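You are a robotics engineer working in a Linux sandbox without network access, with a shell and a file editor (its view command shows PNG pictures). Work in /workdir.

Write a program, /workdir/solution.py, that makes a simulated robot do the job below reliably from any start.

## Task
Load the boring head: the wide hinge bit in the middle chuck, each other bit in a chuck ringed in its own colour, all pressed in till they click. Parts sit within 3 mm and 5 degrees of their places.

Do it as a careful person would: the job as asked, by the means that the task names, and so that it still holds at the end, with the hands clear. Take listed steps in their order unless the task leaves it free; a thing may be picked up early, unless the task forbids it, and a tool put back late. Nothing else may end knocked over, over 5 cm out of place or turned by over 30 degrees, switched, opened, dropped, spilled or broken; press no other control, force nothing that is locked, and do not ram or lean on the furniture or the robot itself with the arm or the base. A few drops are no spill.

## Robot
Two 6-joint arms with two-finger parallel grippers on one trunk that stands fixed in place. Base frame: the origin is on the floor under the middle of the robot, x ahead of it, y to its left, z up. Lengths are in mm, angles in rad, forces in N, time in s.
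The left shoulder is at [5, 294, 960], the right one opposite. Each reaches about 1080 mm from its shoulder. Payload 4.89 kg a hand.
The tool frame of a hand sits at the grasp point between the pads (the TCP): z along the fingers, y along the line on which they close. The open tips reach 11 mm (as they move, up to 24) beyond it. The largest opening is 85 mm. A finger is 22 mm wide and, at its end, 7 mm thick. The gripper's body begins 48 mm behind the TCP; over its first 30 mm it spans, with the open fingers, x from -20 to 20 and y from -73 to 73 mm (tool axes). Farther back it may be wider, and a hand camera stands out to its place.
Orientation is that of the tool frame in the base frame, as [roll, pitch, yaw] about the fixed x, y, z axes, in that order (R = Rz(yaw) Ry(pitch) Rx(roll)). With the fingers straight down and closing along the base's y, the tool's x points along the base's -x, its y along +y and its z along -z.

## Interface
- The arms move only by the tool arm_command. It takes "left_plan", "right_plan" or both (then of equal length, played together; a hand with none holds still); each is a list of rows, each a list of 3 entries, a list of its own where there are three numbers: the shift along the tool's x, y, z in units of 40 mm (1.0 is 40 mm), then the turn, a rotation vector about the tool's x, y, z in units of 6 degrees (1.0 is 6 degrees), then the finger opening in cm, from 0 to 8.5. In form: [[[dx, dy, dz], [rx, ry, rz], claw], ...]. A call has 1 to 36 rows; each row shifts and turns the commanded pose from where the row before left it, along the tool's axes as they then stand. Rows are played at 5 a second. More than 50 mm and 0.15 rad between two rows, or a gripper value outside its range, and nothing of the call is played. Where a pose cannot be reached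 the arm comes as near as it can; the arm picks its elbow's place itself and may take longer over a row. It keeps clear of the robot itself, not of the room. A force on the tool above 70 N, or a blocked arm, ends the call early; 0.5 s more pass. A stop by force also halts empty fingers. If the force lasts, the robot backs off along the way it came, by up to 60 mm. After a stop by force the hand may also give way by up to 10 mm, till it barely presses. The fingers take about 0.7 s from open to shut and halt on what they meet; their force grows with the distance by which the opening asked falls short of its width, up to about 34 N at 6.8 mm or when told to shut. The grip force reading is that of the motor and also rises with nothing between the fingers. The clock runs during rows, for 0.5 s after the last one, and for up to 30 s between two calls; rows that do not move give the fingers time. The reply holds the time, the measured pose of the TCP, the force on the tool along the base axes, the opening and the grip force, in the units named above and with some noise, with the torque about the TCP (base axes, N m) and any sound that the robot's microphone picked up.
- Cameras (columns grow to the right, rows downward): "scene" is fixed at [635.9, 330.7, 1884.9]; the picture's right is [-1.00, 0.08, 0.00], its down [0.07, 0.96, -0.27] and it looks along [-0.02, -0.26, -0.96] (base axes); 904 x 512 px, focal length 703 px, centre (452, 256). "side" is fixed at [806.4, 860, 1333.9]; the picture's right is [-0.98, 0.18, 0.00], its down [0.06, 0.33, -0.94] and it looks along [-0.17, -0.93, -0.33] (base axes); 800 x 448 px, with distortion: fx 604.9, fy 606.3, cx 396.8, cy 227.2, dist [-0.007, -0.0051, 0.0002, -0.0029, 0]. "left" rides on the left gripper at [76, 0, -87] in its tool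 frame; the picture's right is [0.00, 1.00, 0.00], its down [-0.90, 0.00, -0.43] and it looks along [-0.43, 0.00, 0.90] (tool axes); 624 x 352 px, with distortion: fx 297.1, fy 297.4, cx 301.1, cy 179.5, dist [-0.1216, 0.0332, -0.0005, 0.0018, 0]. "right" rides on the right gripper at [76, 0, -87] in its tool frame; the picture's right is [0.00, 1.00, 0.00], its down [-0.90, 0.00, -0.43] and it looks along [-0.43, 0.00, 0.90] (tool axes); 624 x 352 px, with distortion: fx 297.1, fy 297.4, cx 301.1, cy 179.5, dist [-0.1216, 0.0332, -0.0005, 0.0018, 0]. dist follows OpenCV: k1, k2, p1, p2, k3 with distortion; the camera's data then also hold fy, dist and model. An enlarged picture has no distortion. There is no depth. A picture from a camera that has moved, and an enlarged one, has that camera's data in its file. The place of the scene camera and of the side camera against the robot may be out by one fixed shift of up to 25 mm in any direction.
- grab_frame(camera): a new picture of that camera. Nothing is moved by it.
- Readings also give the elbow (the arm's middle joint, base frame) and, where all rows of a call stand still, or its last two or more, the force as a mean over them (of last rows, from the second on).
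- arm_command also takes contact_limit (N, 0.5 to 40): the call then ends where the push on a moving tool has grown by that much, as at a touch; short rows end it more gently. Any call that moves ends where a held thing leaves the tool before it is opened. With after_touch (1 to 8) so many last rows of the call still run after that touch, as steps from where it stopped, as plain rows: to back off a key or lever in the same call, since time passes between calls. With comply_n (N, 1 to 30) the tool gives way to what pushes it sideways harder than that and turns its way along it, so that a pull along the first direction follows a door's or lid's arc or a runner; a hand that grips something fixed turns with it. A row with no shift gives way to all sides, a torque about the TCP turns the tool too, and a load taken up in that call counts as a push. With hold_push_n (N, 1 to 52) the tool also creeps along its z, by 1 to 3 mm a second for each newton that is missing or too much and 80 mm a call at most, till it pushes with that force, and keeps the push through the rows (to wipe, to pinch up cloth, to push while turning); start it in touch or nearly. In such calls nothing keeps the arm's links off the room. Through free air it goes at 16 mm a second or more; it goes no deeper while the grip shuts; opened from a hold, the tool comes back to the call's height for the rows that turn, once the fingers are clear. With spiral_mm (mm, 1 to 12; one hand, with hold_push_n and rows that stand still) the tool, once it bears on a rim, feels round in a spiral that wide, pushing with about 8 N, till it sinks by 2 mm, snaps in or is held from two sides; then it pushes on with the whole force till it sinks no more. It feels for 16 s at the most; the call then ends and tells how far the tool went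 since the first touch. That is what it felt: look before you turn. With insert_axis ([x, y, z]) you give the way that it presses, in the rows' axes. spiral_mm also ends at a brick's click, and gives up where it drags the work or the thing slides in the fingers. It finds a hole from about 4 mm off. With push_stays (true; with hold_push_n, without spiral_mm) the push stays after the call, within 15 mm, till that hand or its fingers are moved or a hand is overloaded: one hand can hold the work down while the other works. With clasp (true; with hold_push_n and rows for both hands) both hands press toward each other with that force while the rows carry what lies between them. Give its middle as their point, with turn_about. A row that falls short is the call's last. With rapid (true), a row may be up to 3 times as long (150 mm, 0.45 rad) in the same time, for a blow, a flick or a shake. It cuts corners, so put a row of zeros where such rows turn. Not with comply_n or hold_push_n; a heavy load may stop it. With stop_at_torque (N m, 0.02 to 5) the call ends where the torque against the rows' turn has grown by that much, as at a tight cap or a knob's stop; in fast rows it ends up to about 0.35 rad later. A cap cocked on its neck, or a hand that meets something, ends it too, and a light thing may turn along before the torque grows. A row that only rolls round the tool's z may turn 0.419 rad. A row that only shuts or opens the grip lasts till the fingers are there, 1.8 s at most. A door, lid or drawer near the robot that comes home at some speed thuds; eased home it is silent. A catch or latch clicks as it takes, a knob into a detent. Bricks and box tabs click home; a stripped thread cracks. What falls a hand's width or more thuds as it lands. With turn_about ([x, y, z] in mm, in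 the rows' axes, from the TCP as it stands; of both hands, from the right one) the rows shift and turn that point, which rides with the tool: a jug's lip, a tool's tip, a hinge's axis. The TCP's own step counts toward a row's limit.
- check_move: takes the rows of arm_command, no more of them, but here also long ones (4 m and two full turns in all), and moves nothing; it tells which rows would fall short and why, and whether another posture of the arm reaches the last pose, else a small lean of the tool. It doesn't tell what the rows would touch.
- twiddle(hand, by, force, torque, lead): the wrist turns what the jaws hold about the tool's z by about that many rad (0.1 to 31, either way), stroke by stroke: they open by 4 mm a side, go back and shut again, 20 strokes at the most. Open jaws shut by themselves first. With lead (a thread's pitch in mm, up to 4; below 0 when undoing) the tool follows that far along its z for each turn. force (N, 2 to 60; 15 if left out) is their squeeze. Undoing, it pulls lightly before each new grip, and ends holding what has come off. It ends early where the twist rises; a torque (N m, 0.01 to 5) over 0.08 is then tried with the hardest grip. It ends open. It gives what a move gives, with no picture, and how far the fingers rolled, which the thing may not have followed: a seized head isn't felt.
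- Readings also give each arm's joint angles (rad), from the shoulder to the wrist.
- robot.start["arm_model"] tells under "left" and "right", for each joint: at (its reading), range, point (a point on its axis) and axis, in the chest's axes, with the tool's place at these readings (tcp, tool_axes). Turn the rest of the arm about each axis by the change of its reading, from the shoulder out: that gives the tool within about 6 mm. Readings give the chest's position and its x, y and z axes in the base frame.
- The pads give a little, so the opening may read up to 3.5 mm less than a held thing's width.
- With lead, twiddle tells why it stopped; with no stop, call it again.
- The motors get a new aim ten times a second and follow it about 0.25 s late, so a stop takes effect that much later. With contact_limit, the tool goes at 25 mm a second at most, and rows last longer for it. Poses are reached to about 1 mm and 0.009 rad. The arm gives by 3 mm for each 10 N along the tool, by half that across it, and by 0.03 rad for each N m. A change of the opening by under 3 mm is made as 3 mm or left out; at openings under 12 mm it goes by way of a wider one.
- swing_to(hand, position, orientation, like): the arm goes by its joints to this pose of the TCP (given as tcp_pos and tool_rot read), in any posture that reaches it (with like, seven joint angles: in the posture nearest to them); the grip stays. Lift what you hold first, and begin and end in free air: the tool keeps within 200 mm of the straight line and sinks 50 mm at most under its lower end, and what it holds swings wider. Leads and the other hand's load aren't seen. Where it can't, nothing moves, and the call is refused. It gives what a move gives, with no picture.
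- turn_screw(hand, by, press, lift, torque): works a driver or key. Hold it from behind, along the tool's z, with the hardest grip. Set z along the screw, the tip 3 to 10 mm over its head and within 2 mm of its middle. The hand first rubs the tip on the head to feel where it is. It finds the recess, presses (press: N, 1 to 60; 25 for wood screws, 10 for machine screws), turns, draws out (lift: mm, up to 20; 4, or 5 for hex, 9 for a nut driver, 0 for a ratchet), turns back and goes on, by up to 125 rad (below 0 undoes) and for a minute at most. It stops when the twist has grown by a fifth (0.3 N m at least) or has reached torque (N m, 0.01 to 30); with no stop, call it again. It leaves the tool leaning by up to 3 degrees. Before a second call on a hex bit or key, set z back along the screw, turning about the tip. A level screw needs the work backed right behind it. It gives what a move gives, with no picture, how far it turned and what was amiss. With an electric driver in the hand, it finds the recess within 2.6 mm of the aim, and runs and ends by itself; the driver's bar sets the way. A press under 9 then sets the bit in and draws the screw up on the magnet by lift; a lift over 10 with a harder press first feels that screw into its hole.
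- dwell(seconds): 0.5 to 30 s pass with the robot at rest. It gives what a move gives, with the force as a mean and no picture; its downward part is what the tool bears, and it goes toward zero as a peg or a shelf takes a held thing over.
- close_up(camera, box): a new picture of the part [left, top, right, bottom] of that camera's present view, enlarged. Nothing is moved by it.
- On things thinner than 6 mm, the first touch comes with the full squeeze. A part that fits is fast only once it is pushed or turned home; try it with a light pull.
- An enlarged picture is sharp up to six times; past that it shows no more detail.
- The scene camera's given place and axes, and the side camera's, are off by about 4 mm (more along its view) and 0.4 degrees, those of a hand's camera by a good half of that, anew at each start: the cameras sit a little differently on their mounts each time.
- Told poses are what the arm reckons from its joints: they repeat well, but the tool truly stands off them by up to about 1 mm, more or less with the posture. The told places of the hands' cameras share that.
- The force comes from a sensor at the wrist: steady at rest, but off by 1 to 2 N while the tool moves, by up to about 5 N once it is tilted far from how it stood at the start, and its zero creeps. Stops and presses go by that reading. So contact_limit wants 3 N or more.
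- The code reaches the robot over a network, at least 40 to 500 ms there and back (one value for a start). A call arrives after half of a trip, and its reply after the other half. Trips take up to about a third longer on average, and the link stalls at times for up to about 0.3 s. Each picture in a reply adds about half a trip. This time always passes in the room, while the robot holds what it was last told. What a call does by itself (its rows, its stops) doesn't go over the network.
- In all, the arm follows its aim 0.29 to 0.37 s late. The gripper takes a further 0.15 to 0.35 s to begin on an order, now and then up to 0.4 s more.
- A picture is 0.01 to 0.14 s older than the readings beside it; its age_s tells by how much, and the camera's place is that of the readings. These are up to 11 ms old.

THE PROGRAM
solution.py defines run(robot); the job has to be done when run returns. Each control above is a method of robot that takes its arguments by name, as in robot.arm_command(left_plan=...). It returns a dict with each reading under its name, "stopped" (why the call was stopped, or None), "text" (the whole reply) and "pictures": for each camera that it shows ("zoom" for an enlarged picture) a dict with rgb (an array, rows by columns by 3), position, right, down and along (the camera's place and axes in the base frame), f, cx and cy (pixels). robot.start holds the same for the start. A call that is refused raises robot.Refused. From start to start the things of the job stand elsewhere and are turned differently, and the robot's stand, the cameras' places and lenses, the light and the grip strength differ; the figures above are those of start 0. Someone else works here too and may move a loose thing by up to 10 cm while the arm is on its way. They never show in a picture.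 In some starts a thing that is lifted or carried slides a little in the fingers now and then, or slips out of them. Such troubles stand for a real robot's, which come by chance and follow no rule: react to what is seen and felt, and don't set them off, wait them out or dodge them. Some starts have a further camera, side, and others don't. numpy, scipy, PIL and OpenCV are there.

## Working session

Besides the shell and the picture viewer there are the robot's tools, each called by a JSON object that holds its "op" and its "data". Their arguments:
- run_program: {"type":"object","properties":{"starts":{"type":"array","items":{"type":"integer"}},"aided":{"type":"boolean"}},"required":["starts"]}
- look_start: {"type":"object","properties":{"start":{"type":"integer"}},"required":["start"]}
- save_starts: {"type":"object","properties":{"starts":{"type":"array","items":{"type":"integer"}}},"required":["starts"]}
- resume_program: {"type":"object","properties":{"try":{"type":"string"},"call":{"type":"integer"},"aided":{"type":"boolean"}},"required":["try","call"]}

Start 0 reads:
time_s: 0.0
left_tcp_pos: [361.5, 141.7, 1278.1]
left_tool_rot: [-3.141, 0.002, 3.141]
left_force: [0.0, 0.0, 0.0]
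left_torque: [0.0, 0.0, 0.0]
left_gripper_width: 85.2
left_finger_force: 0.2
left_joint angles: [0.414, -0.183, 0.0, 1.384, 1.201, 1.571, 0.414]
left_elbow: [-13.9, 445.0, 1378.0]
right_tcp_pos: [435.0, -188.7, 1258.1]
right_tool_rot: [3.14, -0.002, -3.142]
right_force: [0.0, 0.0, 0.0]
right_torque: [0.0, 0.0, 0.0]
right_gripper_width: 85.2
right_finger_force: 0.1
right_joint angles: [0.243, -0.127, 0.0, 1.391, 1.262, 1.569, 0.243]
right_elbow: [6.1, -426.0, 1382.0]
chest position: [0.2, -0.1, 959.9]
chest axes: [[1.0, 0.0, 0.0], [0.0, 1.0, 0.0], [0.0, 0.0, 1.0]]
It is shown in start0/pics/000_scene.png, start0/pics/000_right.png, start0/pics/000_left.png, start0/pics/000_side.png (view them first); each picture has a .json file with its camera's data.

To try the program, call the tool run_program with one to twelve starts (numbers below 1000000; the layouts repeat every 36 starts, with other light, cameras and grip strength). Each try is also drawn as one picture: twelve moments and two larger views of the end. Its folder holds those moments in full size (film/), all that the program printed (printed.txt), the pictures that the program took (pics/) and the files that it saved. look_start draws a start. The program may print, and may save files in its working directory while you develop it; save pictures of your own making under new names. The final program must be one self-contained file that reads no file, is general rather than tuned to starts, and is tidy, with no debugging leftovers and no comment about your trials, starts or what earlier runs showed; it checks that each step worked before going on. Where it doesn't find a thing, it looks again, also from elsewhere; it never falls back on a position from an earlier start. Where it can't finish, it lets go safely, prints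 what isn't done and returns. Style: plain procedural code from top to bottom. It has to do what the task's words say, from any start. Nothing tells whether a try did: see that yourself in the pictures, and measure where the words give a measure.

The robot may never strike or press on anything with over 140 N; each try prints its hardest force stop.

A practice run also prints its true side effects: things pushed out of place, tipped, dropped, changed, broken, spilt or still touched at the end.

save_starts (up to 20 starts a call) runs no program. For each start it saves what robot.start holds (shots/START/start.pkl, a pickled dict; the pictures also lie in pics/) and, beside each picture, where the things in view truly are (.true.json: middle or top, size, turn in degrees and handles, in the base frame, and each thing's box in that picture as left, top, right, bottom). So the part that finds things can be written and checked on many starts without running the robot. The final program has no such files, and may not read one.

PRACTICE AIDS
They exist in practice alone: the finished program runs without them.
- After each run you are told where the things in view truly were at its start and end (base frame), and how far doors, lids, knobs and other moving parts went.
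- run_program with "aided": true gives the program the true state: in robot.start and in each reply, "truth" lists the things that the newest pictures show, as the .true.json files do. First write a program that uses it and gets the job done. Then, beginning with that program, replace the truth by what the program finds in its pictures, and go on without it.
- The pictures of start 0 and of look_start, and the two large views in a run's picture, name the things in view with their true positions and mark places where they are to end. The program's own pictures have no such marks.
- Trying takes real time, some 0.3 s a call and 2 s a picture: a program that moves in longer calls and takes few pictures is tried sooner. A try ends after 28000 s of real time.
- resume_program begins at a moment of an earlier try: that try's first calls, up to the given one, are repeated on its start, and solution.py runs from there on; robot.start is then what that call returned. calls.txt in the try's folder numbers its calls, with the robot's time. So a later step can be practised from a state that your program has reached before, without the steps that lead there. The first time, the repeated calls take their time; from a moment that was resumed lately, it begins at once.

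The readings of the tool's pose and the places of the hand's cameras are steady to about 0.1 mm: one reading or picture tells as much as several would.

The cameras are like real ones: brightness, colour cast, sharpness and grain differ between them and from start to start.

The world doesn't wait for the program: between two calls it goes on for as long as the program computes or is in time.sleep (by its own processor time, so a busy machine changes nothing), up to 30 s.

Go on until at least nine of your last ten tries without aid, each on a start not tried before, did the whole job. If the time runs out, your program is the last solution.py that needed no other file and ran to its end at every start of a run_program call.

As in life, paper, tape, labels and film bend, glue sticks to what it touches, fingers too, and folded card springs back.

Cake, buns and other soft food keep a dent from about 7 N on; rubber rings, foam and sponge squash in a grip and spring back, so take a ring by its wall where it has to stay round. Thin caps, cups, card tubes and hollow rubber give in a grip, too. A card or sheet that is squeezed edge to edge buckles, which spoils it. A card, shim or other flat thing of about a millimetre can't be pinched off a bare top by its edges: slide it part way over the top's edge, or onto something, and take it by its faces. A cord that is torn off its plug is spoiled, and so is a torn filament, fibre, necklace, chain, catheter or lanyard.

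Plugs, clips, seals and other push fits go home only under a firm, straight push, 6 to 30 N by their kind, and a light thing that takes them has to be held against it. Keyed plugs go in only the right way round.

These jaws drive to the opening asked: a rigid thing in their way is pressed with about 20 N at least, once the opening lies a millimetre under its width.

```bash
cd /workdir; ls -laR . | head -50; cat start0/pics/*.json; nproc; free -g; python3 -c "import cv2, scipy, numpy; print(cv2.__version__, scipy.__version__, numpy.__version__)"
```

```text
.:
total 16
drwxr-xr-x  4 agent agent 4096 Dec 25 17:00 .
drwxr-xr-x 22 root  root  4096 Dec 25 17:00 ..
drwxr-xr-x  2 agent agent 4096 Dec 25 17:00 pics
drwxr-xr-x  3 agent agent 4096 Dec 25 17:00 start0

./pics:
total 8
drwxr-xr-x 2 agent agent 4096 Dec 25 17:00 .
drwxr-xr-x 4 agent agent 4096 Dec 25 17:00 ..

./start0:
total 12
drwxr-xr-x 3 agent agent 4096 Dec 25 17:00 .
drwxr-xr-x 4 agent agent 4096 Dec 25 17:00 ..
drwxr-xr-x 2 agent agent 4096 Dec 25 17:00 pics

./start0/pics:
total 1844
drwxr-xr-x 2 agent agent   4096 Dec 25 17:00 .
drwxr-xr-x 3 agent agent   4096 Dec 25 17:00 ..
-rw-r--r-- 1 agent agent    273 Jan  1  1970 000_left.json
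-rw-r--r-- 1 agent agent 347435 Jan  1  1970 000_left.png
-rw-r--r-- 1 agent agent    273 Jan  1  1970 000_right.json
-rw-r--r-- 1 agent agent 327612 Jan  1  1970 000_right.png
-rw-r--r-- 1 agent agent    194 Jan  1  1970 000_scene.json
-rw-r--r-- 1 agent agent 635185 Jan  1  1970 000_scene.png
-rw-r--r-- 1 agent agent    275 Jan  1  1970 000_side.json
-rw-r--r-- 1 agent agent 546639 Jan  1  1970 000_side.png
{"position": [285.1, 142.1, 1365.3], "right": [-0.0002, 1.0, 0.0007], "down": [0.9028, -0.0001, 0.4301], "along": [0.4301, 0.0008, -0.9028], "f": 297.1, "cx": 301.1, "cy": 179.5, "fy": 297.4, "dist": [-0.1216, 0.0332, -0.0005, 0.0018, 0], "model": "radial", "age_s": 0.038}{"position": [359.5, -189.8, 1346.2], "right": [0.0006, 1.0, 0.0027], "down": [0.9038, -0.0016, 0.4279], "along": [0.4279, 0.0022, -0.9038], "f": 297.1, "cx": 301.1, "cy": 179.5, "fy": 297.4, "dist": [-0.1216, 0.0332, -0.0005, 0.0018, 0], "model": "radial", "age_s": 0.022}{"position": [635.9, 330.7, 1884.9], "right": [-0.9971, 0.0756, 0.0], "down": [0.0729, 0.9614, -0.2652], "along": [-0.02, -0.2645, -0.9642], "f": 703.4, "cx": 452.0, "cy": 256.0, "age_s": 0.095}{"position": [806.4, 860.0, 1333.9], "right": [-0.9831, 0.1833, 0.0], "down": [0.0611, 0.3274, -0.9429], "along": [-0.1729, -0.9269, -0.3331], "f": 604.9, "cx": 396.8, "cy": 227.2, "fy": 606.3, "dist": [-0.007, -0.0051, 0.0002, -0.0029, 0], "model": "radial", "age_s": 0.106}2
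               total        used        free      shared  buff/cache   available
Mem:               3           0           3           0           0           3
Swap:              0           0           0
4.12.0 1.16.1 2.3.5
```

View /workdir/start0/pics/000_scene.png

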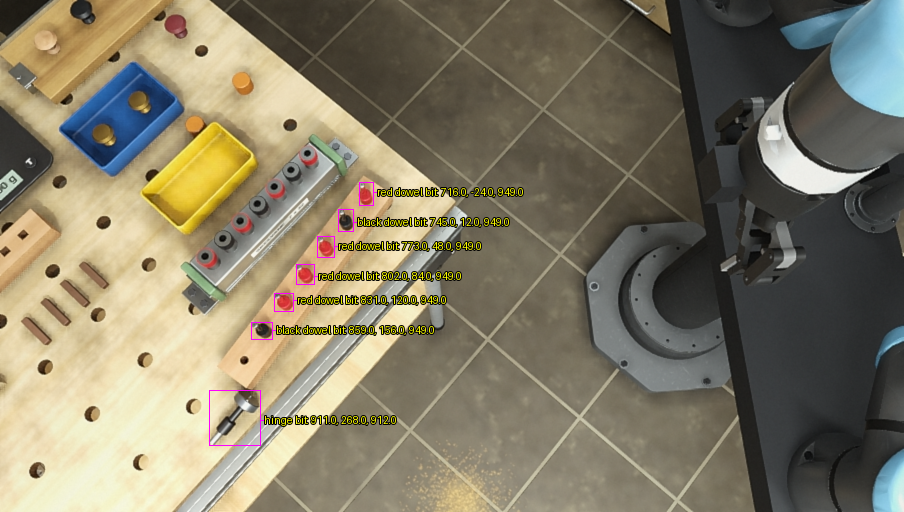

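View /workdir/start0/pics/000_right.png

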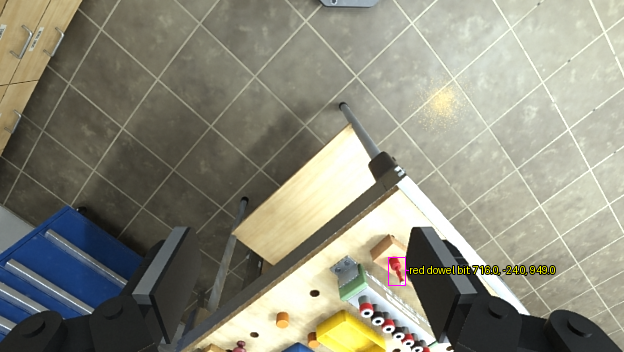

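View /workdir/start0/pics/000_left.png

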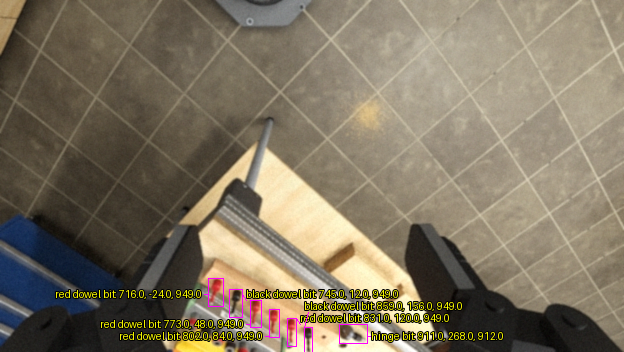

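View /workdir/start0/pics/000_side.png

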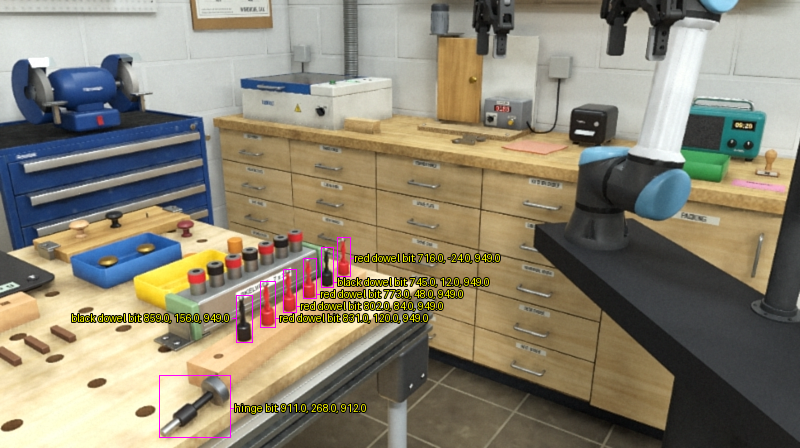

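{"op": "save_starts", "data": {"starts": [0,1,2,3,4,5,6,7,8,9,10,11,12,13,14,15,16,17,18,19]}}

```text
shots/0: start.pkl, pics/000_scene.true.json, pics/000_right.true.json, pics/000_left.true.json, pics/000_side.true.json
shots/1: start.pkl, pics/000_scene.true.json, pics/000_right.true.json, pics/000_left.true.json, pics/000_side.true.json
shots/2: start.pkl, pics/000_scene.true.json, pics/000_right.true.json, pics/000_left.true.json, pics/000_side.true.json
shots/3: start.pkl, pics/000_scene.true.json, pics/000_right.true.json, pics/000_left.true.json, pics/000_side.true.json
shots/4: start.pkl, pics/000_scene.true.json, pics/000_right.true.json, pics/000_left.true.json, pics/000_side.true.json
shots/5: start.pkl, pics/000_scene.true.json, pics/000_right.true.json, pics/000_left.true.json, pics/000_side.true.json
shots/6: start.pkl, pics/000_scene.true.json, pics/000_right.true.json, pics/000_left.true.json, pics/000_side.true.json
shots/7: start.pkl, pics/000_scene.true.json, pics/000_right.true.json, pics/000_left.true.json, pics/000_side.true.json
shots/8: start.pkl, pics/000_scene.true.json, pics/000_right.true.json, pics/000_left.true.json, pics/000_side.true.json
shots/9: start.pkl, pics/000_scene.true.json, pics/000_right.true.json, pics/000_left.true.json, pics/000_side.true.json
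shots/10: start.pkl, pics/000_scene.true.json, pics/000_right.true.json, pics/000_left.true.json, pics/000_side.true.json
shots/11: start.pkl, pics/000_scene.true.json, pics/000_right.true.json, pics/000_left.true.json, pics/000_side.true.json
shots/12: start.pkl, pics/000_scene.true.json, pics/000_right.true.json, pics/000_left.true.json, pics/000_side.true.json
shots/13: start.pkl, pics/000_scene.true.json, pics/000_right.true.json, pics/000_left.true.json, pics/000_side.true.json
shots/14: start.pkl, pics/000_scene.true.json, pics/000_right.true.json, pics/000_left.true.json, pics/000_side.true.json
shots/15: start.pkl, pics/000_scene.true.json, pics/000_right.true.json, pics/000_left.true.json, pics/000_side.true.json
shots/16: start.pkl, pics/000_scene.true.json, pics/000_right.true.json, pics/000_left.true.json, pics/000_side.true.json
shots/17: start.pkl, pics/000_scene.true.json, pics/000_right.true.json, pics/000_left.true.json, pics/000_side.true.json
shots/18: start.pkl, pics/000_scene.true.json, pics/000_right.true.json, pics/000_left.true.json, pics/000_side.true.json
shots/19: start.pkl, pics/000_scene.true.json, pics/000_right.true.json, pics/000_left.true.json, pics/000_side.true.json
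```

{"op": "look_start", "data": {"start": 1}}

```text
time_s: 0.0
left_tcp_pos: [486.6, 278.9, 1195.7]
left_tool_rot: [3.142, 0.0, 3.141]
left_force: [0.0, 0.0, 0.0]
left_torque: [0.0, 0.0, 0.0]
left_gripper_width: 85.3
left_finger_force: 0.1
left_joint angles: [0.017, -0.14, 0.0, 1.566, 1.426, 1.571, 0.017]
left_elbow: [1.0, 414.2, 1381.1]
right_tcp_pos: [511.8, -228.3, 1217.7]
right_tool_rot: [-3.142, 0.0, 3.142]
right_force: [0.0, 0.0, 0.0]
right_torque: [0.0, 0.0, 0.0]
right_gripper_width: 85.3
right_finger_force: 0.0
right_joint angles: [0.124, -0.03, 0.0, 1.408, 1.379, 1.571, 0.124]
right_elbow: [46.9, -415.0, 1385.0]
chest position: [-0.1, 0.0, 960.0]
chest axes: [[1.0, 0.0, 0.0], [0.0, 1.0, 0.0], [0.0, 0.0, 1.0]]
pictures: runs/002_start1/pics/000_scene.png, runs/002_start1/pics/000_right.png, runs/002_start1/pics/000_left.png, runs/002_start1/pics/000_side.png
```

{"op": "save_starts", "data": {"starts": [20,21,22,23,24,25,26,27,28,29,30,31,32,33,34,35]}}

```text
shots/20: start.pkl, pics/000_scene.true.json, pics/000_right.true.json, pics/000_left.true.json, pics/000_side.true.json
shots/21: start.pkl, pics/000_scene.true.json, pics/000_right.true.json, pics/000_left.true.json, pics/000_side.true.json
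shots/22: start.pkl, pics/000_scene.true.json, pics/000_right.true.json, pics/000_left.true.json, pics/000_side.true.json
shots/23: start.pkl, pics/000_scene.true.json, pics/000_right.true.json, pics/000_left.true.json, pics/000_side.true.json
shots/24: start.pkl, pics/000_scene.true.json, pics/000_right.true.json, pics/000_left.true.json, pics/000_side.true.json
shots/25: start.pkl, pics/000_scene.true.json, pics/000_right.true.json, pics/000_left.true.json, pics/000_side.true.json
shots/26: start.pkl, pics/000_scene.true.json, pics/000_right.true.json, pics/000_left.true.json, pics/000_side.true.json
shots/27: start.pkl, pics/000_scene.true.json, pics/000_right.true.json, pics/000_left.true.json, pics/000_side.true.json
shots/28: start.pkl, pics/000_scene.true.json, pics/000_right.true.json, pics/000_left.true.json, pics/000_side.true.json
shots/29: start.pkl, pics/000_scene.true.json, pics/000_right.true.json, pics/000_left.true.json, pics/000_side.true.json
shots/30: start.pkl, pics/000_scene.true.json, pics/000_right.true.json, pics/000_left.true.json, pics/000_side.true.json
shots/31: start.pkl, pics/000_scene.true.json, pics/000_right.true.json, pics/000_left.true.json, pics/000_side.true.json
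shots/32: start.pkl, pics/000_scene.true.json, pics/000_right.true.json, pics/000_left.true.json, pics/000_side.true.json
shots/33: start.pkl, pics/000_scene.true.json, pics/000_right.true.json, pics/000_left.true.json, pics/000_side.true.json
shots/34: start.pkl, pics/000_scene.true.json, pics/000_right.true.json, pics/000_left.true.json, pics/000_side.true.json
shots/35: start.pkl, pics/000_scene.true.json, pics/000_right.true.json, pics/000_left.true.json, pics/000_side.true.json
```

```bash
cd /workdir; ls shots/0 shots/0/pics; cat shots/0/pics/000_scene.true.json; python3 -c "
import pickle
d=pickle.load(open('shots/0/start.pkl','rb'))
for k,v in d.items():
    if k=='pictures':
        for c,p in v.items(): print(c,{a:(b if a!='rgb' else b.shape) for a,b in p.items()})
    else: print(k,':',v)
"
```

```text
shots/0:
pics
start.pkl

shots/0/pics:
000_left.json
000_left.png
000_left.true.json
000_right.json
000_right.png
000_right.true.json
000_scene.json
000_scene.png
000_scene.true.json
000_side.json
000_side.png
000_side.true.json
{"time_s": 0.0, "things": [{"name": "red dowel bit", "centre": [831.0, 120.0, 949.0], "size": [18.0, 18.0, 79.0], "yaw": -39.0, "tilt": 0, "foot_top_z": [910.0, 989.0], "box": [274, 293, 293, 311]}, {"name": "black dowel bit", "centre": [745.0, 12.0, 949.0], "size": [18.0, 18.0, 79.0], "yaw": -39.0, "tilt": 0, "foot_top_z": [910.0, 989.0], "box": [338, 209, 353, 231]}, {"name": "red dowel bit", "centre": [802.0, 84.0, 949.0], "size": [18.0, 18.0, 79.0], "yaw": -39.0, "tilt": 0, "foot_top_z": [910.0, 989.0], "box": [296, 264, 314, 284]}, {"name": "hinge bit", "centre": [911.0, 268.0, 912.0], "size": [35.0, 35.0, 78.0], "yaw": 102.0, "tilt": 80, "foot_top_z": [884.0, 940.0], "box": [209, 390, 260, 445]}, {"name": "red dowel bit", "centre":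 [716.0, -24.0, 949.0], "size": [18.0, 18.0, 79.0], "yaw": -39.0, "tilt": 0, "foot_top_z": [910.0, 989.0], "box": [359, 182, 373, 205]}, {"name": "black dowel bit", "centre": [859.0, 156.0, 949.0], "size": [18.0, 18.0, 79.0], "yaw": -39.0, "tilt": 0, "foot_top_z": [910.0, 989.0], "box": [251, 322, 272, 339]}, {"name": "red dowel bit", "centre": [773.0, 48.0, 949.0], "size": [18.0, 18.0, 79.0], "yaw": -39.0, "tilt": 0, "foot_top_z": [910.0, 989.0], "box": [317, 236, 334, 257]}]}stopped : None
text : time_s: 0.0
left_tcp_pos: [361.5, 141.7, 1278.1]
left_tool_rot: [-3.141, 0.002, 3.141]
left_force: [0.0, 0.0, 0.0]
left_torque: [0.0, 0.0, 0.0]
left_gripper_width: 85.2
left_finger_force: 0.2
left_joint angles: [0.414, -0.183, 0.0, 1.384, 1.201, 1.571, 0.414]
left_elbow: [-13.9, 445.0, 1378.0]
right_tcp_pos: [435.0, -188.7, 1258.1]
right_tool_rot: [3.14, -0.002, -3.142]
right_force: [0.0, 0.0, 0.0]
right_torque: [0.0, 0.0, 0.0]
right_gripper_width: 85.2
right_finger_force: 0.1
right_joint angles: [0.243, -0.127, 0.0, 1.391, 1.262, 1.569, 0.243]
right_elbow: [6.1, -426.0, 1382.0]
chest position: [0.2, -0.1, 959.9]
chest axes: [[1.0, 0.0, 0.0], [0.0, 1.0, 0.0], [0.0, 0.0, 1.0]]
time_s : 0.0
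left_tcp_pos : [361.5, 141.7, 1278.1]
left_tool_rot : [-3.141, 0.002, 3.141]
left_force : [0.0, 0.0, 0.0]
left_torque : [0.0, 0.0, 0.0]
left_gripper_width : 85.2
left_finger_force : 0.2
left_joint angles : [0.414, -0.183, 0.0, 1.384, 1.201, 1.571, 0.414]
left_elbow : [-13.9, 445.0, 1378.0]
right_tcp_pos : [435.0, -188.7, 1258.1]
right_tool_rot : [3.14, -0.002, -3.142]
right_force : [0.0, 0.0, 0.0]
right_torque : [0.0, 0.0, 0.0]
right_gripper_width : 85.2
right_finger_force : 0.1
right_joint angles : [0.243, -0.127, 0.0, 1.391, 1.262, 1.569, 0.243]
right_elbow : [6.1, -426.0, 1382.0]
chest position : [0.2, -0.1, 959.9]
chest axes : [[1.0, 0.0, 0.0], [0.0, 1.0, 0.0], [0.0, 0.0, 1.0]]
scene {'position': array([ 635.9,  330.7, 1884.9]), 'right': array([-0.9971,  0.0756,  0.    ]), 'down': array([ 0.0729,  0.9614, -0.2652]), 'along': array([-0.02  , -0.2645, -0.9642]), 'f': 703.4, 'cx': 452.0, 'cy': 256.0, 'age_s': 0.095, 'rgb': (512, 904, 3)}
right {'position': array([ 359.5, -189.8, 1346.2]), 'right': array([6.0e-04, 1.0e+00, 2.7e-03]), 'down': array([ 0.9038, -0.0016,  0.4279]), 'along': array([ 0.4279,  0.0022, -0.9038]), 'f': 297.1, 'cx': 301.1, 'cy': 179.5, 'fy': 297.4, 'dist': array([-0.1216,  0.0332, -0.0005,  0.0018,  0.    ]), 'model': 'radial', 'age_s': 0.022, 'rgb': (352, 624, 3)}
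left {'position': array([ 285.1,  142.1, 1365.3]), 'right': array([-2.e-04,  1.e+00,  7.e-04]), 'down': array([ 9.028e-01, -1.000e-04,  4.301e-01]), 'along': array([ 4.301e-01,  8.000e-04, -9.028e-01]), 'f': 297.1, 'cx': 301.1, 'cy': 179.5, 'fy': 297.4, 'dist': array([-0.1216,  0.0332, -0.0005,  0.0018,  0.    ]), 'model': 'radial', 'age_s': 0.038, 'rgb': (352, 624, 3)}
side {'position': array([ 806.4,  860. , 1333.9]), 'right': array([-0.9831,  0.1833,  0.    ]), 'down': array([ 0.0611,  0.3274, -0.9429]), 'along': array([-0.1729, -0.9269, -0.3331]), 'f': 604.9, 'cx': 396.8, 'cy': 227.2, 'fy': 606.3, 'dist': array([-0.007 , -0.0051,  0.0002, -0.0029,  0.    ]), 'model': 'radial', 'age_s': 0.106, 'rgb': (448, 800, 3)}
arm_model : {'left': {'at': [0.41294, -0.18396, 0.0, 1.38387, 1.20061, 1.57132, 0.41312], 'range': [[-2.96706, 2.96706], [-1.65806, 1.95477], [0.0, 0.0], [0.03491, 2.86234], [-1.15192, 4.76475], [-2.96706, 2.96706], [-3.05433, 3.05433]], 'point': [[60.0, 420.0, 0.0], [4.6, 293.6, 0.0], [4.6, 293.6, 0.0], [-14.0, 444.8, 417.8], [320.6, 298.2, 559.9], [269.7, 181.9, 559.9], [361.4, 141.8, 460.0]], 'axis': [[0.0, 0.0, -1.0], [0.4012, 0.916, 0.0], [0.0, 0.0, 0.0], [0.4012, 0.916, 0.0], [-0.4012, -0.916, 0.0], [0.916, -0.4012, 0.0007], [-0.0009, -0.0002, 1.0]], 'slides': [False, False, False, False, False, False, False], 'tcp': [361.5, 141.8, 317.9], 'tool_axes': [[-1.0, -0.0003, -0.0009], [-0.0003, 1.0, 0.0002], [0.0009, 0.0002, -1.0]]}, 'right': {'at': [0.2419, -0.12706, 0.0, 1.39068, 1.26275, 1.56853, 0.24208], 'range': [[-2.96706, 2.96706], [-1.65806, 1.95477], [0.0, 0.0], [0.03491, 2.86234], [-1.15192, 4.76475], [-2.96706, 2.96706], [-3.05433, 3.05433]], 'point': [[60.0, -420.0, 0.0], [26.9, -286.0, 0.0], [26.9, -286.0, 0.0], [6.0, -426.1, 421.6], [368.8, -336.6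, 540.1], [338.4, -213.3, 540.1], [435.3, -189.2, 440.0]], 'axis': [[0.0, 0.0, 1.0], [-0.2395, 0.9709, 0.0], [0.0, 0.0, 0.0], [-0.2395, 0.9709, 0.0], [0.2395, -0.9709, 0.0], [-0.9709, -0.2395, 0.0009], [-0.0014, 0.002, -1.0]], 'slides': [False, False, False, False, False, False, False], 'tcp': [435.1, -188.9, 298.0], 'tool_axes': [[-1.0, 0.0002, 0.0014], [0.0002, 1.0, 0.002], [-0.0014, 0.002, -1.0]]}}
```

```bash
cd /workdir; mkdir -p dev; cat > dev/list.py <<'E'
import pickle, json, glob, numpy as np
from PIL import Image, ImageDraw
for s in range(36):
    d=pickle.load(open(f'shots/{s}/start.pkl','rb'))
    th={}
    for f in glob.glob(f'shots/{s}/pics/*.true.json'):
        for t in json.load(open(f))['things']:
            th[(t['name'],tuple(t['centre']))]=t
    print(s, list(d['pictures']), 'scene',d['pictures']['scene']['position'], d['pictures']['scene']['f'], d['pictures']['scene']['rgb'].shape, 'chest',d['chest position'], d['pictures']['left']['rgb'].shape,d['pictures']['left']['f'])
    for k,t in sorted(th.items()): print('    ',t['name'],t['centre'],t['size'],t['yaw'],t['tilt'],t['foot_top_z'])
for g in range(6):
    W=Image.new('RGB',(904*2,512*3))
    for i in range(6):
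        s=g*6+i
        d=pickle.load(open(f'shots/{s}/start.pkl','rb'))
        im=Image.fromarray(d['pictures']['scene']['rgb']); ImageDraw.Draw(im).text((5,5),str(s),fill=(255,0,255),font_size=30)
        W.paste(im,((i%2)*904,(i//2)*512))
    W.save(f'dev/sheet{g}.jpg',quality=90)
E
python3 dev/list.py > dev/list.txt; head -100 dev/list.txt; grep scene dev/list.txt | tail -24
```

```text
0 ['scene', 'right', 'left', 'side'] scene [ 635.9  330.7 1884.9] 703.4 (512, 904, 3) chest [0.2, -0.1, 959.9] (352, 624, 3) 297.1
     black dowel bit [745.0, 12.0, 949.0] [18.0, 18.0, 79.0] -39.0 0 [910.0, 989.0]
     black dowel bit [859.0, 156.0, 949.0] [18.0, 18.0, 79.0] -39.0 0 [910.0, 989.0]
     hinge bit [911.0, 268.0, 912.0] [35.0, 35.0, 78.0] 102.0 80 [884.0, 940.0]
     red dowel bit [716.0, -24.0, 949.0] [18.0, 18.0, 79.0] -39.0 0 [910.0, 989.0]
     red dowel bit [773.0, 48.0, 949.0] [18.0, 18.0, 79.0] -39.0 0 [910.0, 989.0]
     red dowel bit [802.0, 84.0, 949.0] [18.0, 18.0, 79.0] -39.0 0 [910.0, 989.0]
     red dowel bit [831.0, 120.0, 949.0] [18.0, 18.0, 79.0] -39.0 0 [910.0, 989.0]
1 ['scene', 'right', 'left', 'side'] scene [ 443.4 -176.4 1839.7] 703.4 (512, 904, 3) chest [-0.1, 0.0, 960.0] (352, 624, 3) 297.1
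     bench dog [790.0, -265.0, 898.0] [27.0, 27.0, 52.0] -45.0 0 [872.0, 924.0]
     bit block [680.0, 63.0, 915.0] [330.0, 50.0, 30.0] -133.0 0 [900.0, 930.0]
     black dowel bit [617.0, -4.0, 949.0] [18.0, 18.0, 79.0] -43.0 0 [910.0, 989.0]
     black dowel bit [743.0, 131.0, 949.0] [18.0, 18.0, 79.0] -43.0 0 [910.0, 989.0]
     hinge bit [838.0, 87.0, 915.0] [35.0, 35.0, 78.0] -52.0 84 [894.0, 936.0]
     red dowel bit [586.0, -37.0, 949.0] [18.0, 18.0, 79.0] -43.0 0 [910.0, 989.0]
     red dowel bit [649.0, 30.0, 949.0] [18.0, 18.0, 79.0] -43.0 0 [910.0, 989.0]
     red dowel bit [680.0, 63.0, 949.0] [18.0, 18.0, 79.0] -43.0 0 [910.0, 989.0]
     red dowel bit [711.0, 97.0, 949.0] [18.0, 18.0, 79.0] -43.0 0 [910.0, 989.0]
2 ['scene', 'right', 'left', 'side'] scene [ 568.7  155.2 1880.4] 703.4 (512, 904, 3) chest [0.1, -0.0, 960.0] (352, 624, 3) 297.1
     bench dog [790.0, -265.0, 898.0] [27.0, 27.0, 52.0] -45.0 0 [872.0, 924.0]
     bit block [659.0, 34.0, 915.0] [330.0, 50.0, 30.0] -135.0 0 [900.0, 930.0]
     black dowel bit [594.0, -31.0, 949.0] [18.0, 18.0, 79.0] -45.0 0 [910.0, 989.0]
     black dowel bit [723.0, 100.0, 949.0] [18.0, 18.0, 79.0] -45.0 0 [910.0, 989.0]
     hinge bit [856.0, 154.0, 912.0] [35.0, 35.0, 78.0] -95.0 80 [882.0, 943.0]
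     red dowel bit [562.0, -64.0, 949.0] [18.0, 18.0, 79.0] -45.0 0 [910.0, 989.0]
     red dowel bit [626.0, 2.0, 949.0] [18.0, 18.0, 79.0] -45.0 0 [910.0, 989.0]
     red dowel bit [659.0, 34.0, 949.0] [18.0, 18.0, 79.0] -45.0 0 [910.0, 989.0]
     red dowel bit [691.0, 67.0, 949.0] [18.0, 18.0, 79.0] -45.0 0 [910.0, 989.0]
3 ['scene', 'right', 'left', 'side'] scene [ 684.2  122.3 1852.7] 554.9 (512, 904, 3) chest [-0.0, -0.0, 960.1] (352, 624, 3) 297.1
     bench dog [720.0, -265.0, 898.0] [27.0, 27.0, 52.0] -45.0 0 [872.0, 924.0]
     bit block [679.0, 79.0, 915.0] [330.0, 50.0, 30.0] -133.0 0 [900.0, 930.0]
     black dowel bit [616.0, 12.0, 949.0] [18.0, 18.0, 79.0] -43.0 0 [910.0, 989.0]
     black dowel bit [742.0, 146.0, 949.0] [18.0, 18.0, 79.0] -43.0 0 [910.0, 989.0]
     hinge bit [816.0, 210.0, 912.0] [35.0, 35.0, 78.0] 174.0 80 [885.0, 940.0]
     red dowel bit [585.0, -22.0, 949.0] [18.0, 18.0, 79.0] -43.0 0 [910.0, 989.0]
     red dowel bit [648.0, 45.0, 949.0] [18.0, 18.0, 79.0] -43.0 0 [910.0, 989.0]
     red dowel bit [679.0, 79.0, 949.0] [18.0, 18.0, 79.0] -43.0 0 [910.0, 989.0]
     red dowel bit [711.0, 113.0, 949.0] [18.0, 18.0, 79.0] -43.0 0 [910.0, 989.0]
4 ['scene', 'right', 'left', 'side'] scene [ 750.4  297.3 1843.7] 517.9 (512, 904, 3) chest [0.0, 0.0, 960.1] (352, 624, 3) 297.1
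     bit block [677.0, 179.0, 915.0] [330.0, 50.0, 30.0] -132.0 0 [900.0, 930.0]
     black dowel bit [615.0, 111.0, 949.0] [18.0, 18.0, 79.0] -42.0 0 [910.0, 989.0]
     black dowel bit [738.0, 247.0, 949.0] [18.0, 18.0, 79.0] -42.0 0 [910.0, 989.0]
     hinge bit [813.0, 251.0, 912.0] [35.0, 35.0, 78.0] 164.0 80 [886.0, 939.0]
     red dowel bit [584.0, 77.0, 949.0] [18.0, 18.0, 79.0] -42.0 0 [910.0, 989.0]
     red dowel bit [646.0, 145.0, 949.0] [18.0, 18.0, 79.0] -42.0 0 [910.0, 989.0]
     red dowel bit [677.0, 179.0, 949.0] [18.0, 18.0, 79.0] -42.0 0 [910.0, 989.0]
     red dowel bit [708.0, 213.0, 949.0] [18.0, 18.0, 79.0] -42.0 0 [910.0, 989.0]
5 ['scene', 'right', 'left', 'side'] scene [ 723.4  113.2 1911.9] 472.7 (512, 904, 3) chest [-0.0, -0.0, 959.9] (352, 624, 3) 297.1
     bit block [730.0, 109.0, 915.0] [330.0, 50.0, 30.0] -134.0 0 [900.0, 930.0]
     black dowel bit [666.0, 43.0, 949.0] [18.0, 18.0, 79.0] -44.0 0 [910.0, 989.0]
     black dowel bit [794.0, 175.0, 949.0] [18.0, 18.0, 79.0] -44.0 0 [910.0, 989.0]
     hinge bit [902.0, 248.0, 912.0] [35.0, 35.0, 78.0] 124.0 80 [884.0, 941.0]
     red dowel bit [634.0, 10.0, 949.0] [18.0, 18.0, 79.0] -44.0 0 [910.0, 989.0]
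     red dowel bit [698.0, 76.0, 949.0] [18.0, 18.0, 79.0] -44.0 0 [910.0, 989.0]
     red dowel bit [730.0, 109.0, 949.0] [18.0, 18.0, 79.0] -44.0 0 [910.0, 989.0]
     red dowel bit [762.0, 142.0, 949.0] [18.0, 18.0, 79.0] -44.0 0 [910.0, 989.0]
6 ['scene', 'right', 'left', 'side'] scene [ 331.7  -23.3 1831.9] 694.7 (512, 904, 3) chest [-0.0, -0.2, 960.0] (352, 624, 3) 297.1
     bit block [746.0, 85.0, 915.0] [330.0, 50.0, 30.0] -145.0 0 [900.0, 930.0]
     black dowel bit [670.0, 32.0, 949.0] [18.0, 18.0, 79.0] -55.0 0 [910.0, 989.0]
     black dowel bit [821.0, 138.0, 949.0] [18.0, 18.0, 79.0] -55.0 0 [910.0, 989.0]
     hinge bit [855.0, 224.0, 912.0] [35.0, 35.0, 78.0] 160.0 80 [882.0, 942.0]
     red dowel bit [633.0, 5.0, 949.0] [18.0, 18.0, 79.0] -55.0 0 [910.0, 989.0]
     red dowel bit [708.0, 58.0, 949.0] [18.0, 18.0, 79.0] -55.0 0 [910.0, 989.0]
     red dowel bit [746.0, 85.0, 949.0] [18.0, 18.0, 79.0] -55.0 0 [910.0, 989.0]
     red dowel bit [783.0, 111.0, 949.0] [18.0, 18.0, 79.0] -55.0 0 [910.0, 989.0]
7 ['scene', 'right', 'left', 'side'] scene [ 678.    72.4 1881.6] 703.4 (512, 904, 3) chest [-0.1, -0.0, 960.1] (352, 624, 3) 297.1
     black dowel bit [718.0, 118.0, 949.0] [18.0, 18.0, 79.0] -43.0 0 [910.0, 989.0]
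     black dowel bit [844.0, 252.0, 949.0] [18.0, 18.0, 79.0] -43.0 0 [910.0, 989.0]
     hinge bit [862.0, 366.0, 912.0] [35.0, 35.0, 78.0] 143.0 80 [886.0, 938.0]
     red dowel bit [686.0, 85.0, 949.0] [18.0, 18.0, 79.0] -43.0 0 [910.0, 989.0]
     red dowel bit [749.0, 151.0, 949.0] [18.0, 18.0, 79.0] -43.0 0 [910.0, 989.0]
     red dowel bit [781.0, 185.0, 949.0] [18.0, 18.0, 79.0] -43.0 0 [910.0, 989.0]
     red dowel bit [813.0, 218.0, 949.0] [18.0, 18.0, 79.0] -43.0 0 [910.0, 989.0]
8 ['scene', 'right', 'left', 'side'] scene [ 830.6  156.  1796.1] 551.9 (512, 904, 3) chest [-0.0, 0.0, 959.9] (352, 624, 3) 297.1
     bench dog [720.0, -265.0, 898.0] [27.0, 27.0, 52.0] -45.0 0 [872.0, 924.0]
     bit block [648.0, 87.0, 915.0] [330.0, 50.0, 30.0] -138.0 0 [900.0, 930.0]
     black dowel bit [579.0, 26.0, 949.0] [18.0, 18.0, 79.0] -48.0 0 [910.0, 989.0]
     black dowel bit [716.0, 149.0, 949.0] [18.0, 18.0, 79.0] -48.0 0 [910.0, 989.0]
     hinge bit [744.0, 227.0, 912.0] [35.0, 35.0, 78.0] 124.0 80 [884.0, 940.0]
     red dowel bit [545.0, -5.0, 949.0] [18.0, 18.0, 79.0] -48.0 0 [910.0, 989.0]
     red dowel bit [613.0, 57.0, 949.0] [18.0, 18.0, 79.0] -48.0 0 [910.0, 989.0]
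     red dowel bit [648.0, 87.0, 949.0] [18.0, 18.0, 79.0] -48.0 0 [910.0, 989.0]
     red dowel bit [682.0, 118.0, 949.0] [18.0, 18.0, 79.0] -48.0 0 [910.0, 989.0]
9 ['scene', 'right', 'left', 'side'] scene [ 733.2  133.4 1891.4] 492.6 (512, 904, 3) chest [0.1, -0.1, 959.9] (352, 624, 3) 297.1
     bit block [741.0, 80.0, 915.0] [330.0, 50.0, 30.0] -131.0 0 [900.0, 930.0]
     black dowel bit [681.0, 10.0, 949.0] [18.0, 18.0, 79.0] -41.0 0 [910.0, 989.0]
     black dowel bit [801.0, 150.0, 949.0] [18.0, 18.0, 79.0] -41.0 0 [910.0, 989.0]
     hinge bit [863.0, 208.0, 912.0] [35.0, 35.0, 78.0] 147.0 80 [886.0, 938.0]
     red dowel bit [651.0, -25.0, 949.0] [18.0, 18.0, 79.0] -41.0 0 [910.0, 989.0]
     red dowel bit [711.0, 45.0, 949.0] [18.0, 18.0, 79.0] -41.0 0 [910.0, 989.0]
     red dowel bit [741.0, 80.0, 949.0] [18.0, 18.0, 79.0] -41.0 0 [910.0, 989.0]
     red dowel bit [771.0, 115.0, 949.0] [18.0, 18.0, 79.0] -41.0 0 [910.0, 989.0]
10 ['scene', 'right', 'left', 'side'] scene [ 626.1    5.  1878.8] 661.8 (512, 904, 3) chest [0.2, -0.0, 960.1] (352, 624, 3) 297.1
     bit block [635.0, 71.0, 915.0] [330.0, 50.0, 30.0] -134.0 0 [900.0, 930.0]
     black dowel bit [572.0, 5.0, 949.0] [18.0, 18.0, 79.0] -44.0 0 [910.0, 989.0]
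     black dowel bit [699.0, 137.0, 949.0] [18.0, 18.0, 79.0] -44.0 0 [910.0, 989.0]
     hinge bit [787.0, 219.0, 912.0] [35.0, 35.0, 78.0] -165.0 80 [886.0, 939.0]
     red dowel bit [540.0, -28.0, 949.0] [18.0, 18.0, 79.0] -44.0 0 [910.0, 989.0]
     red dowel bit [603.0, 38.0, 949.0] [18.0, 18.0, 79.0] -44.0 0 [910.0, 989.0]
     red dowel bit [635.0, 71.0, 949.0] [18.0, 18.0, 79.0] -44.0 0 [910.0, 989.0]
12 ['scene', 'right', 'left', 'side'] scene [ 694.6   74.6 1834.3] 586.2 (512, 904, 3) chest [-0.1, 0.0, 960.0] (352, 624, 3) 297.1
13 ['scene', 'right', 'left', 'side'] scene [ 707.8  -19.7 1884.5] 472.2 (512, 904, 3) chest [-0.0, 0.0, 960.0] (352, 624, 3) 297.1
14 ['scene', 'right', 'left', 'side'] scene [ 464.9   90.8 1879.8] 703.4 (512, 904, 3) chest [-0.0, 0.0, 960.1] (352, 624, 3) 297.1
15 ['scene', 'right', 'left', 'side'] scene [ 801.2  -97.3 1839. ] 703.4 (512, 904, 3) chest [-0.1, -0.1, 960.1] (352, 624, 3) 297.1
16 ['scene', 'right', 'left', 'side'] scene [ 865.7  100.9 1819.4] 534.3 (512, 904, 3) chest [0.5, 0.0, 959.9] (352, 624, 3) 297.1
17 ['scene', 'right', 'left', 'side'] scene [ 850.    25.  1868.6] 492.2 (512, 904, 3) chest [-0.1, -0.2, 960.1] (352, 624, 3) 297.1
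18 ['scene', 'right', 'left', 'side'] scene [ 845.4   12.2 1885.5] 548.8 (512, 904, 3) chest [0.0, -0.1, 959.9] (352, 624, 3) 297.1
19 ['scene', 'right', 'left', 'side'] scene [ 601.8  215.4 1875. ] 703.4 (512, 904, 3) chest [-0.1, 0.0, 959.9] (352, 624, 3) 297.1
20 ['scene', 'right', 'left', 'side'] scene [ 310.5   38.5 1825.4] 660.6 (512, 904, 3) chest [0.2, 0.1, 960.1] (352, 624, 3) 297.1
21 ['scene', 'right', 'left', 'side'] scene [ 494.7  445.  1845. ] 703.4 (512, 904, 3) chest [0.0, -0.2, 960.1] (352, 624, 3) 297.1
22 ['scene', 'right', 'left', 'side'] scene [ 805.3  369.4 1807.8] 549.8 (512, 904, 3) chest [-0.0, -0.1, 960.1] (352, 624, 3) 297.1
23 ['scene', 'right', 'left', 'side'] scene [ 671.4  127.6 1878.8] 703.4 (512, 904, 3) chest [0.1, -0.0, 959.9] (352, 624, 3) 297.1
24 ['scene', 'right', 'left', 'side'] scene [ 670.8   76.4 1891.5] 438.3 (512, 904, 3) chest [-0.2, 0.0, 960.3] (352, 624, 3) 297.1
25 ['scene', 'right', 'left', 'side'] scene [ 795.1  173.6 1844.1] 536.0 (512, 904, 3) chest [0.0, 0.0, 960.1] (352, 624, 3) 297.1
26 ['scene', 'right', 'left', 'side'] scene [ 643.  -147.5 1866.8] 703.4 (512, 904, 3) chest [0.1, -0.2, 959.9] (352, 624, 3) 297.1
27 ['scene', 'right', 'left', 'side'] scene [ 568.   -40.9 1844.9] 703.4 (512, 904, 3) chest [-0.0, -0.0, 960.0] (352, 624, 3) 297.1
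28 ['scene', 'right', 'left', 'side'] scene [ 703.3 -257.1 1907.9] 703.4 (512, 904, 3) chest [-0.1, -0.0, 960.1] (352, 624, 3) 297.1
29 ['scene', 'right', 'left', 'side'] scene [ 762.5   84.1 1838.1] 581.9 (512, 904, 3) chest [-0.1, -0.1, 960.0] (352, 624, 3) 297.1
30 ['scene', 'right', 'left', 'side'] scene [ 522.6  151.1 1896. ] 703.4 (512, 904, 3) chest [0.1, 0.0, 960.1] (352, 624, 3) 297.1
31 ['scene', 'right', 'left', 'side'] scene [ 334.4  -55.1 1842.5] 637.2 (512, 904, 3) chest [-0.0, 0.0, 960.1] (352, 624, 3) 297.1
32 ['scene', 'right', 'left', 'side'] scene [ 801.3   86.5 1879.5] 525.4 (512, 904, 3) chest [0.1, 0.0, 959.9] (352, 624, 3) 297.1
33 ['scene', 'right', 'left', 'side'] scene [ 682.8 -261.3 1860.3] 703.4 (512, 904, 3) chest [0.0, -0.2, 960.1] (352, 624, 3) 297.1
34 ['scene', 'right', 'left', 'side'] scene [ 756.5  -15.2 1875.5] 703.4 (512, 904, 3) chest [0.0, -0.1, 960.0] (352, 624, 3) 297.1
35 ['scene', 'right', 'left', 'side'] scene [ 654.9   83.  1828.1] 544.8 (512, 904, 3) chest [0.0, 0.0, 960.0] (352, 624, 3) 297.1
```

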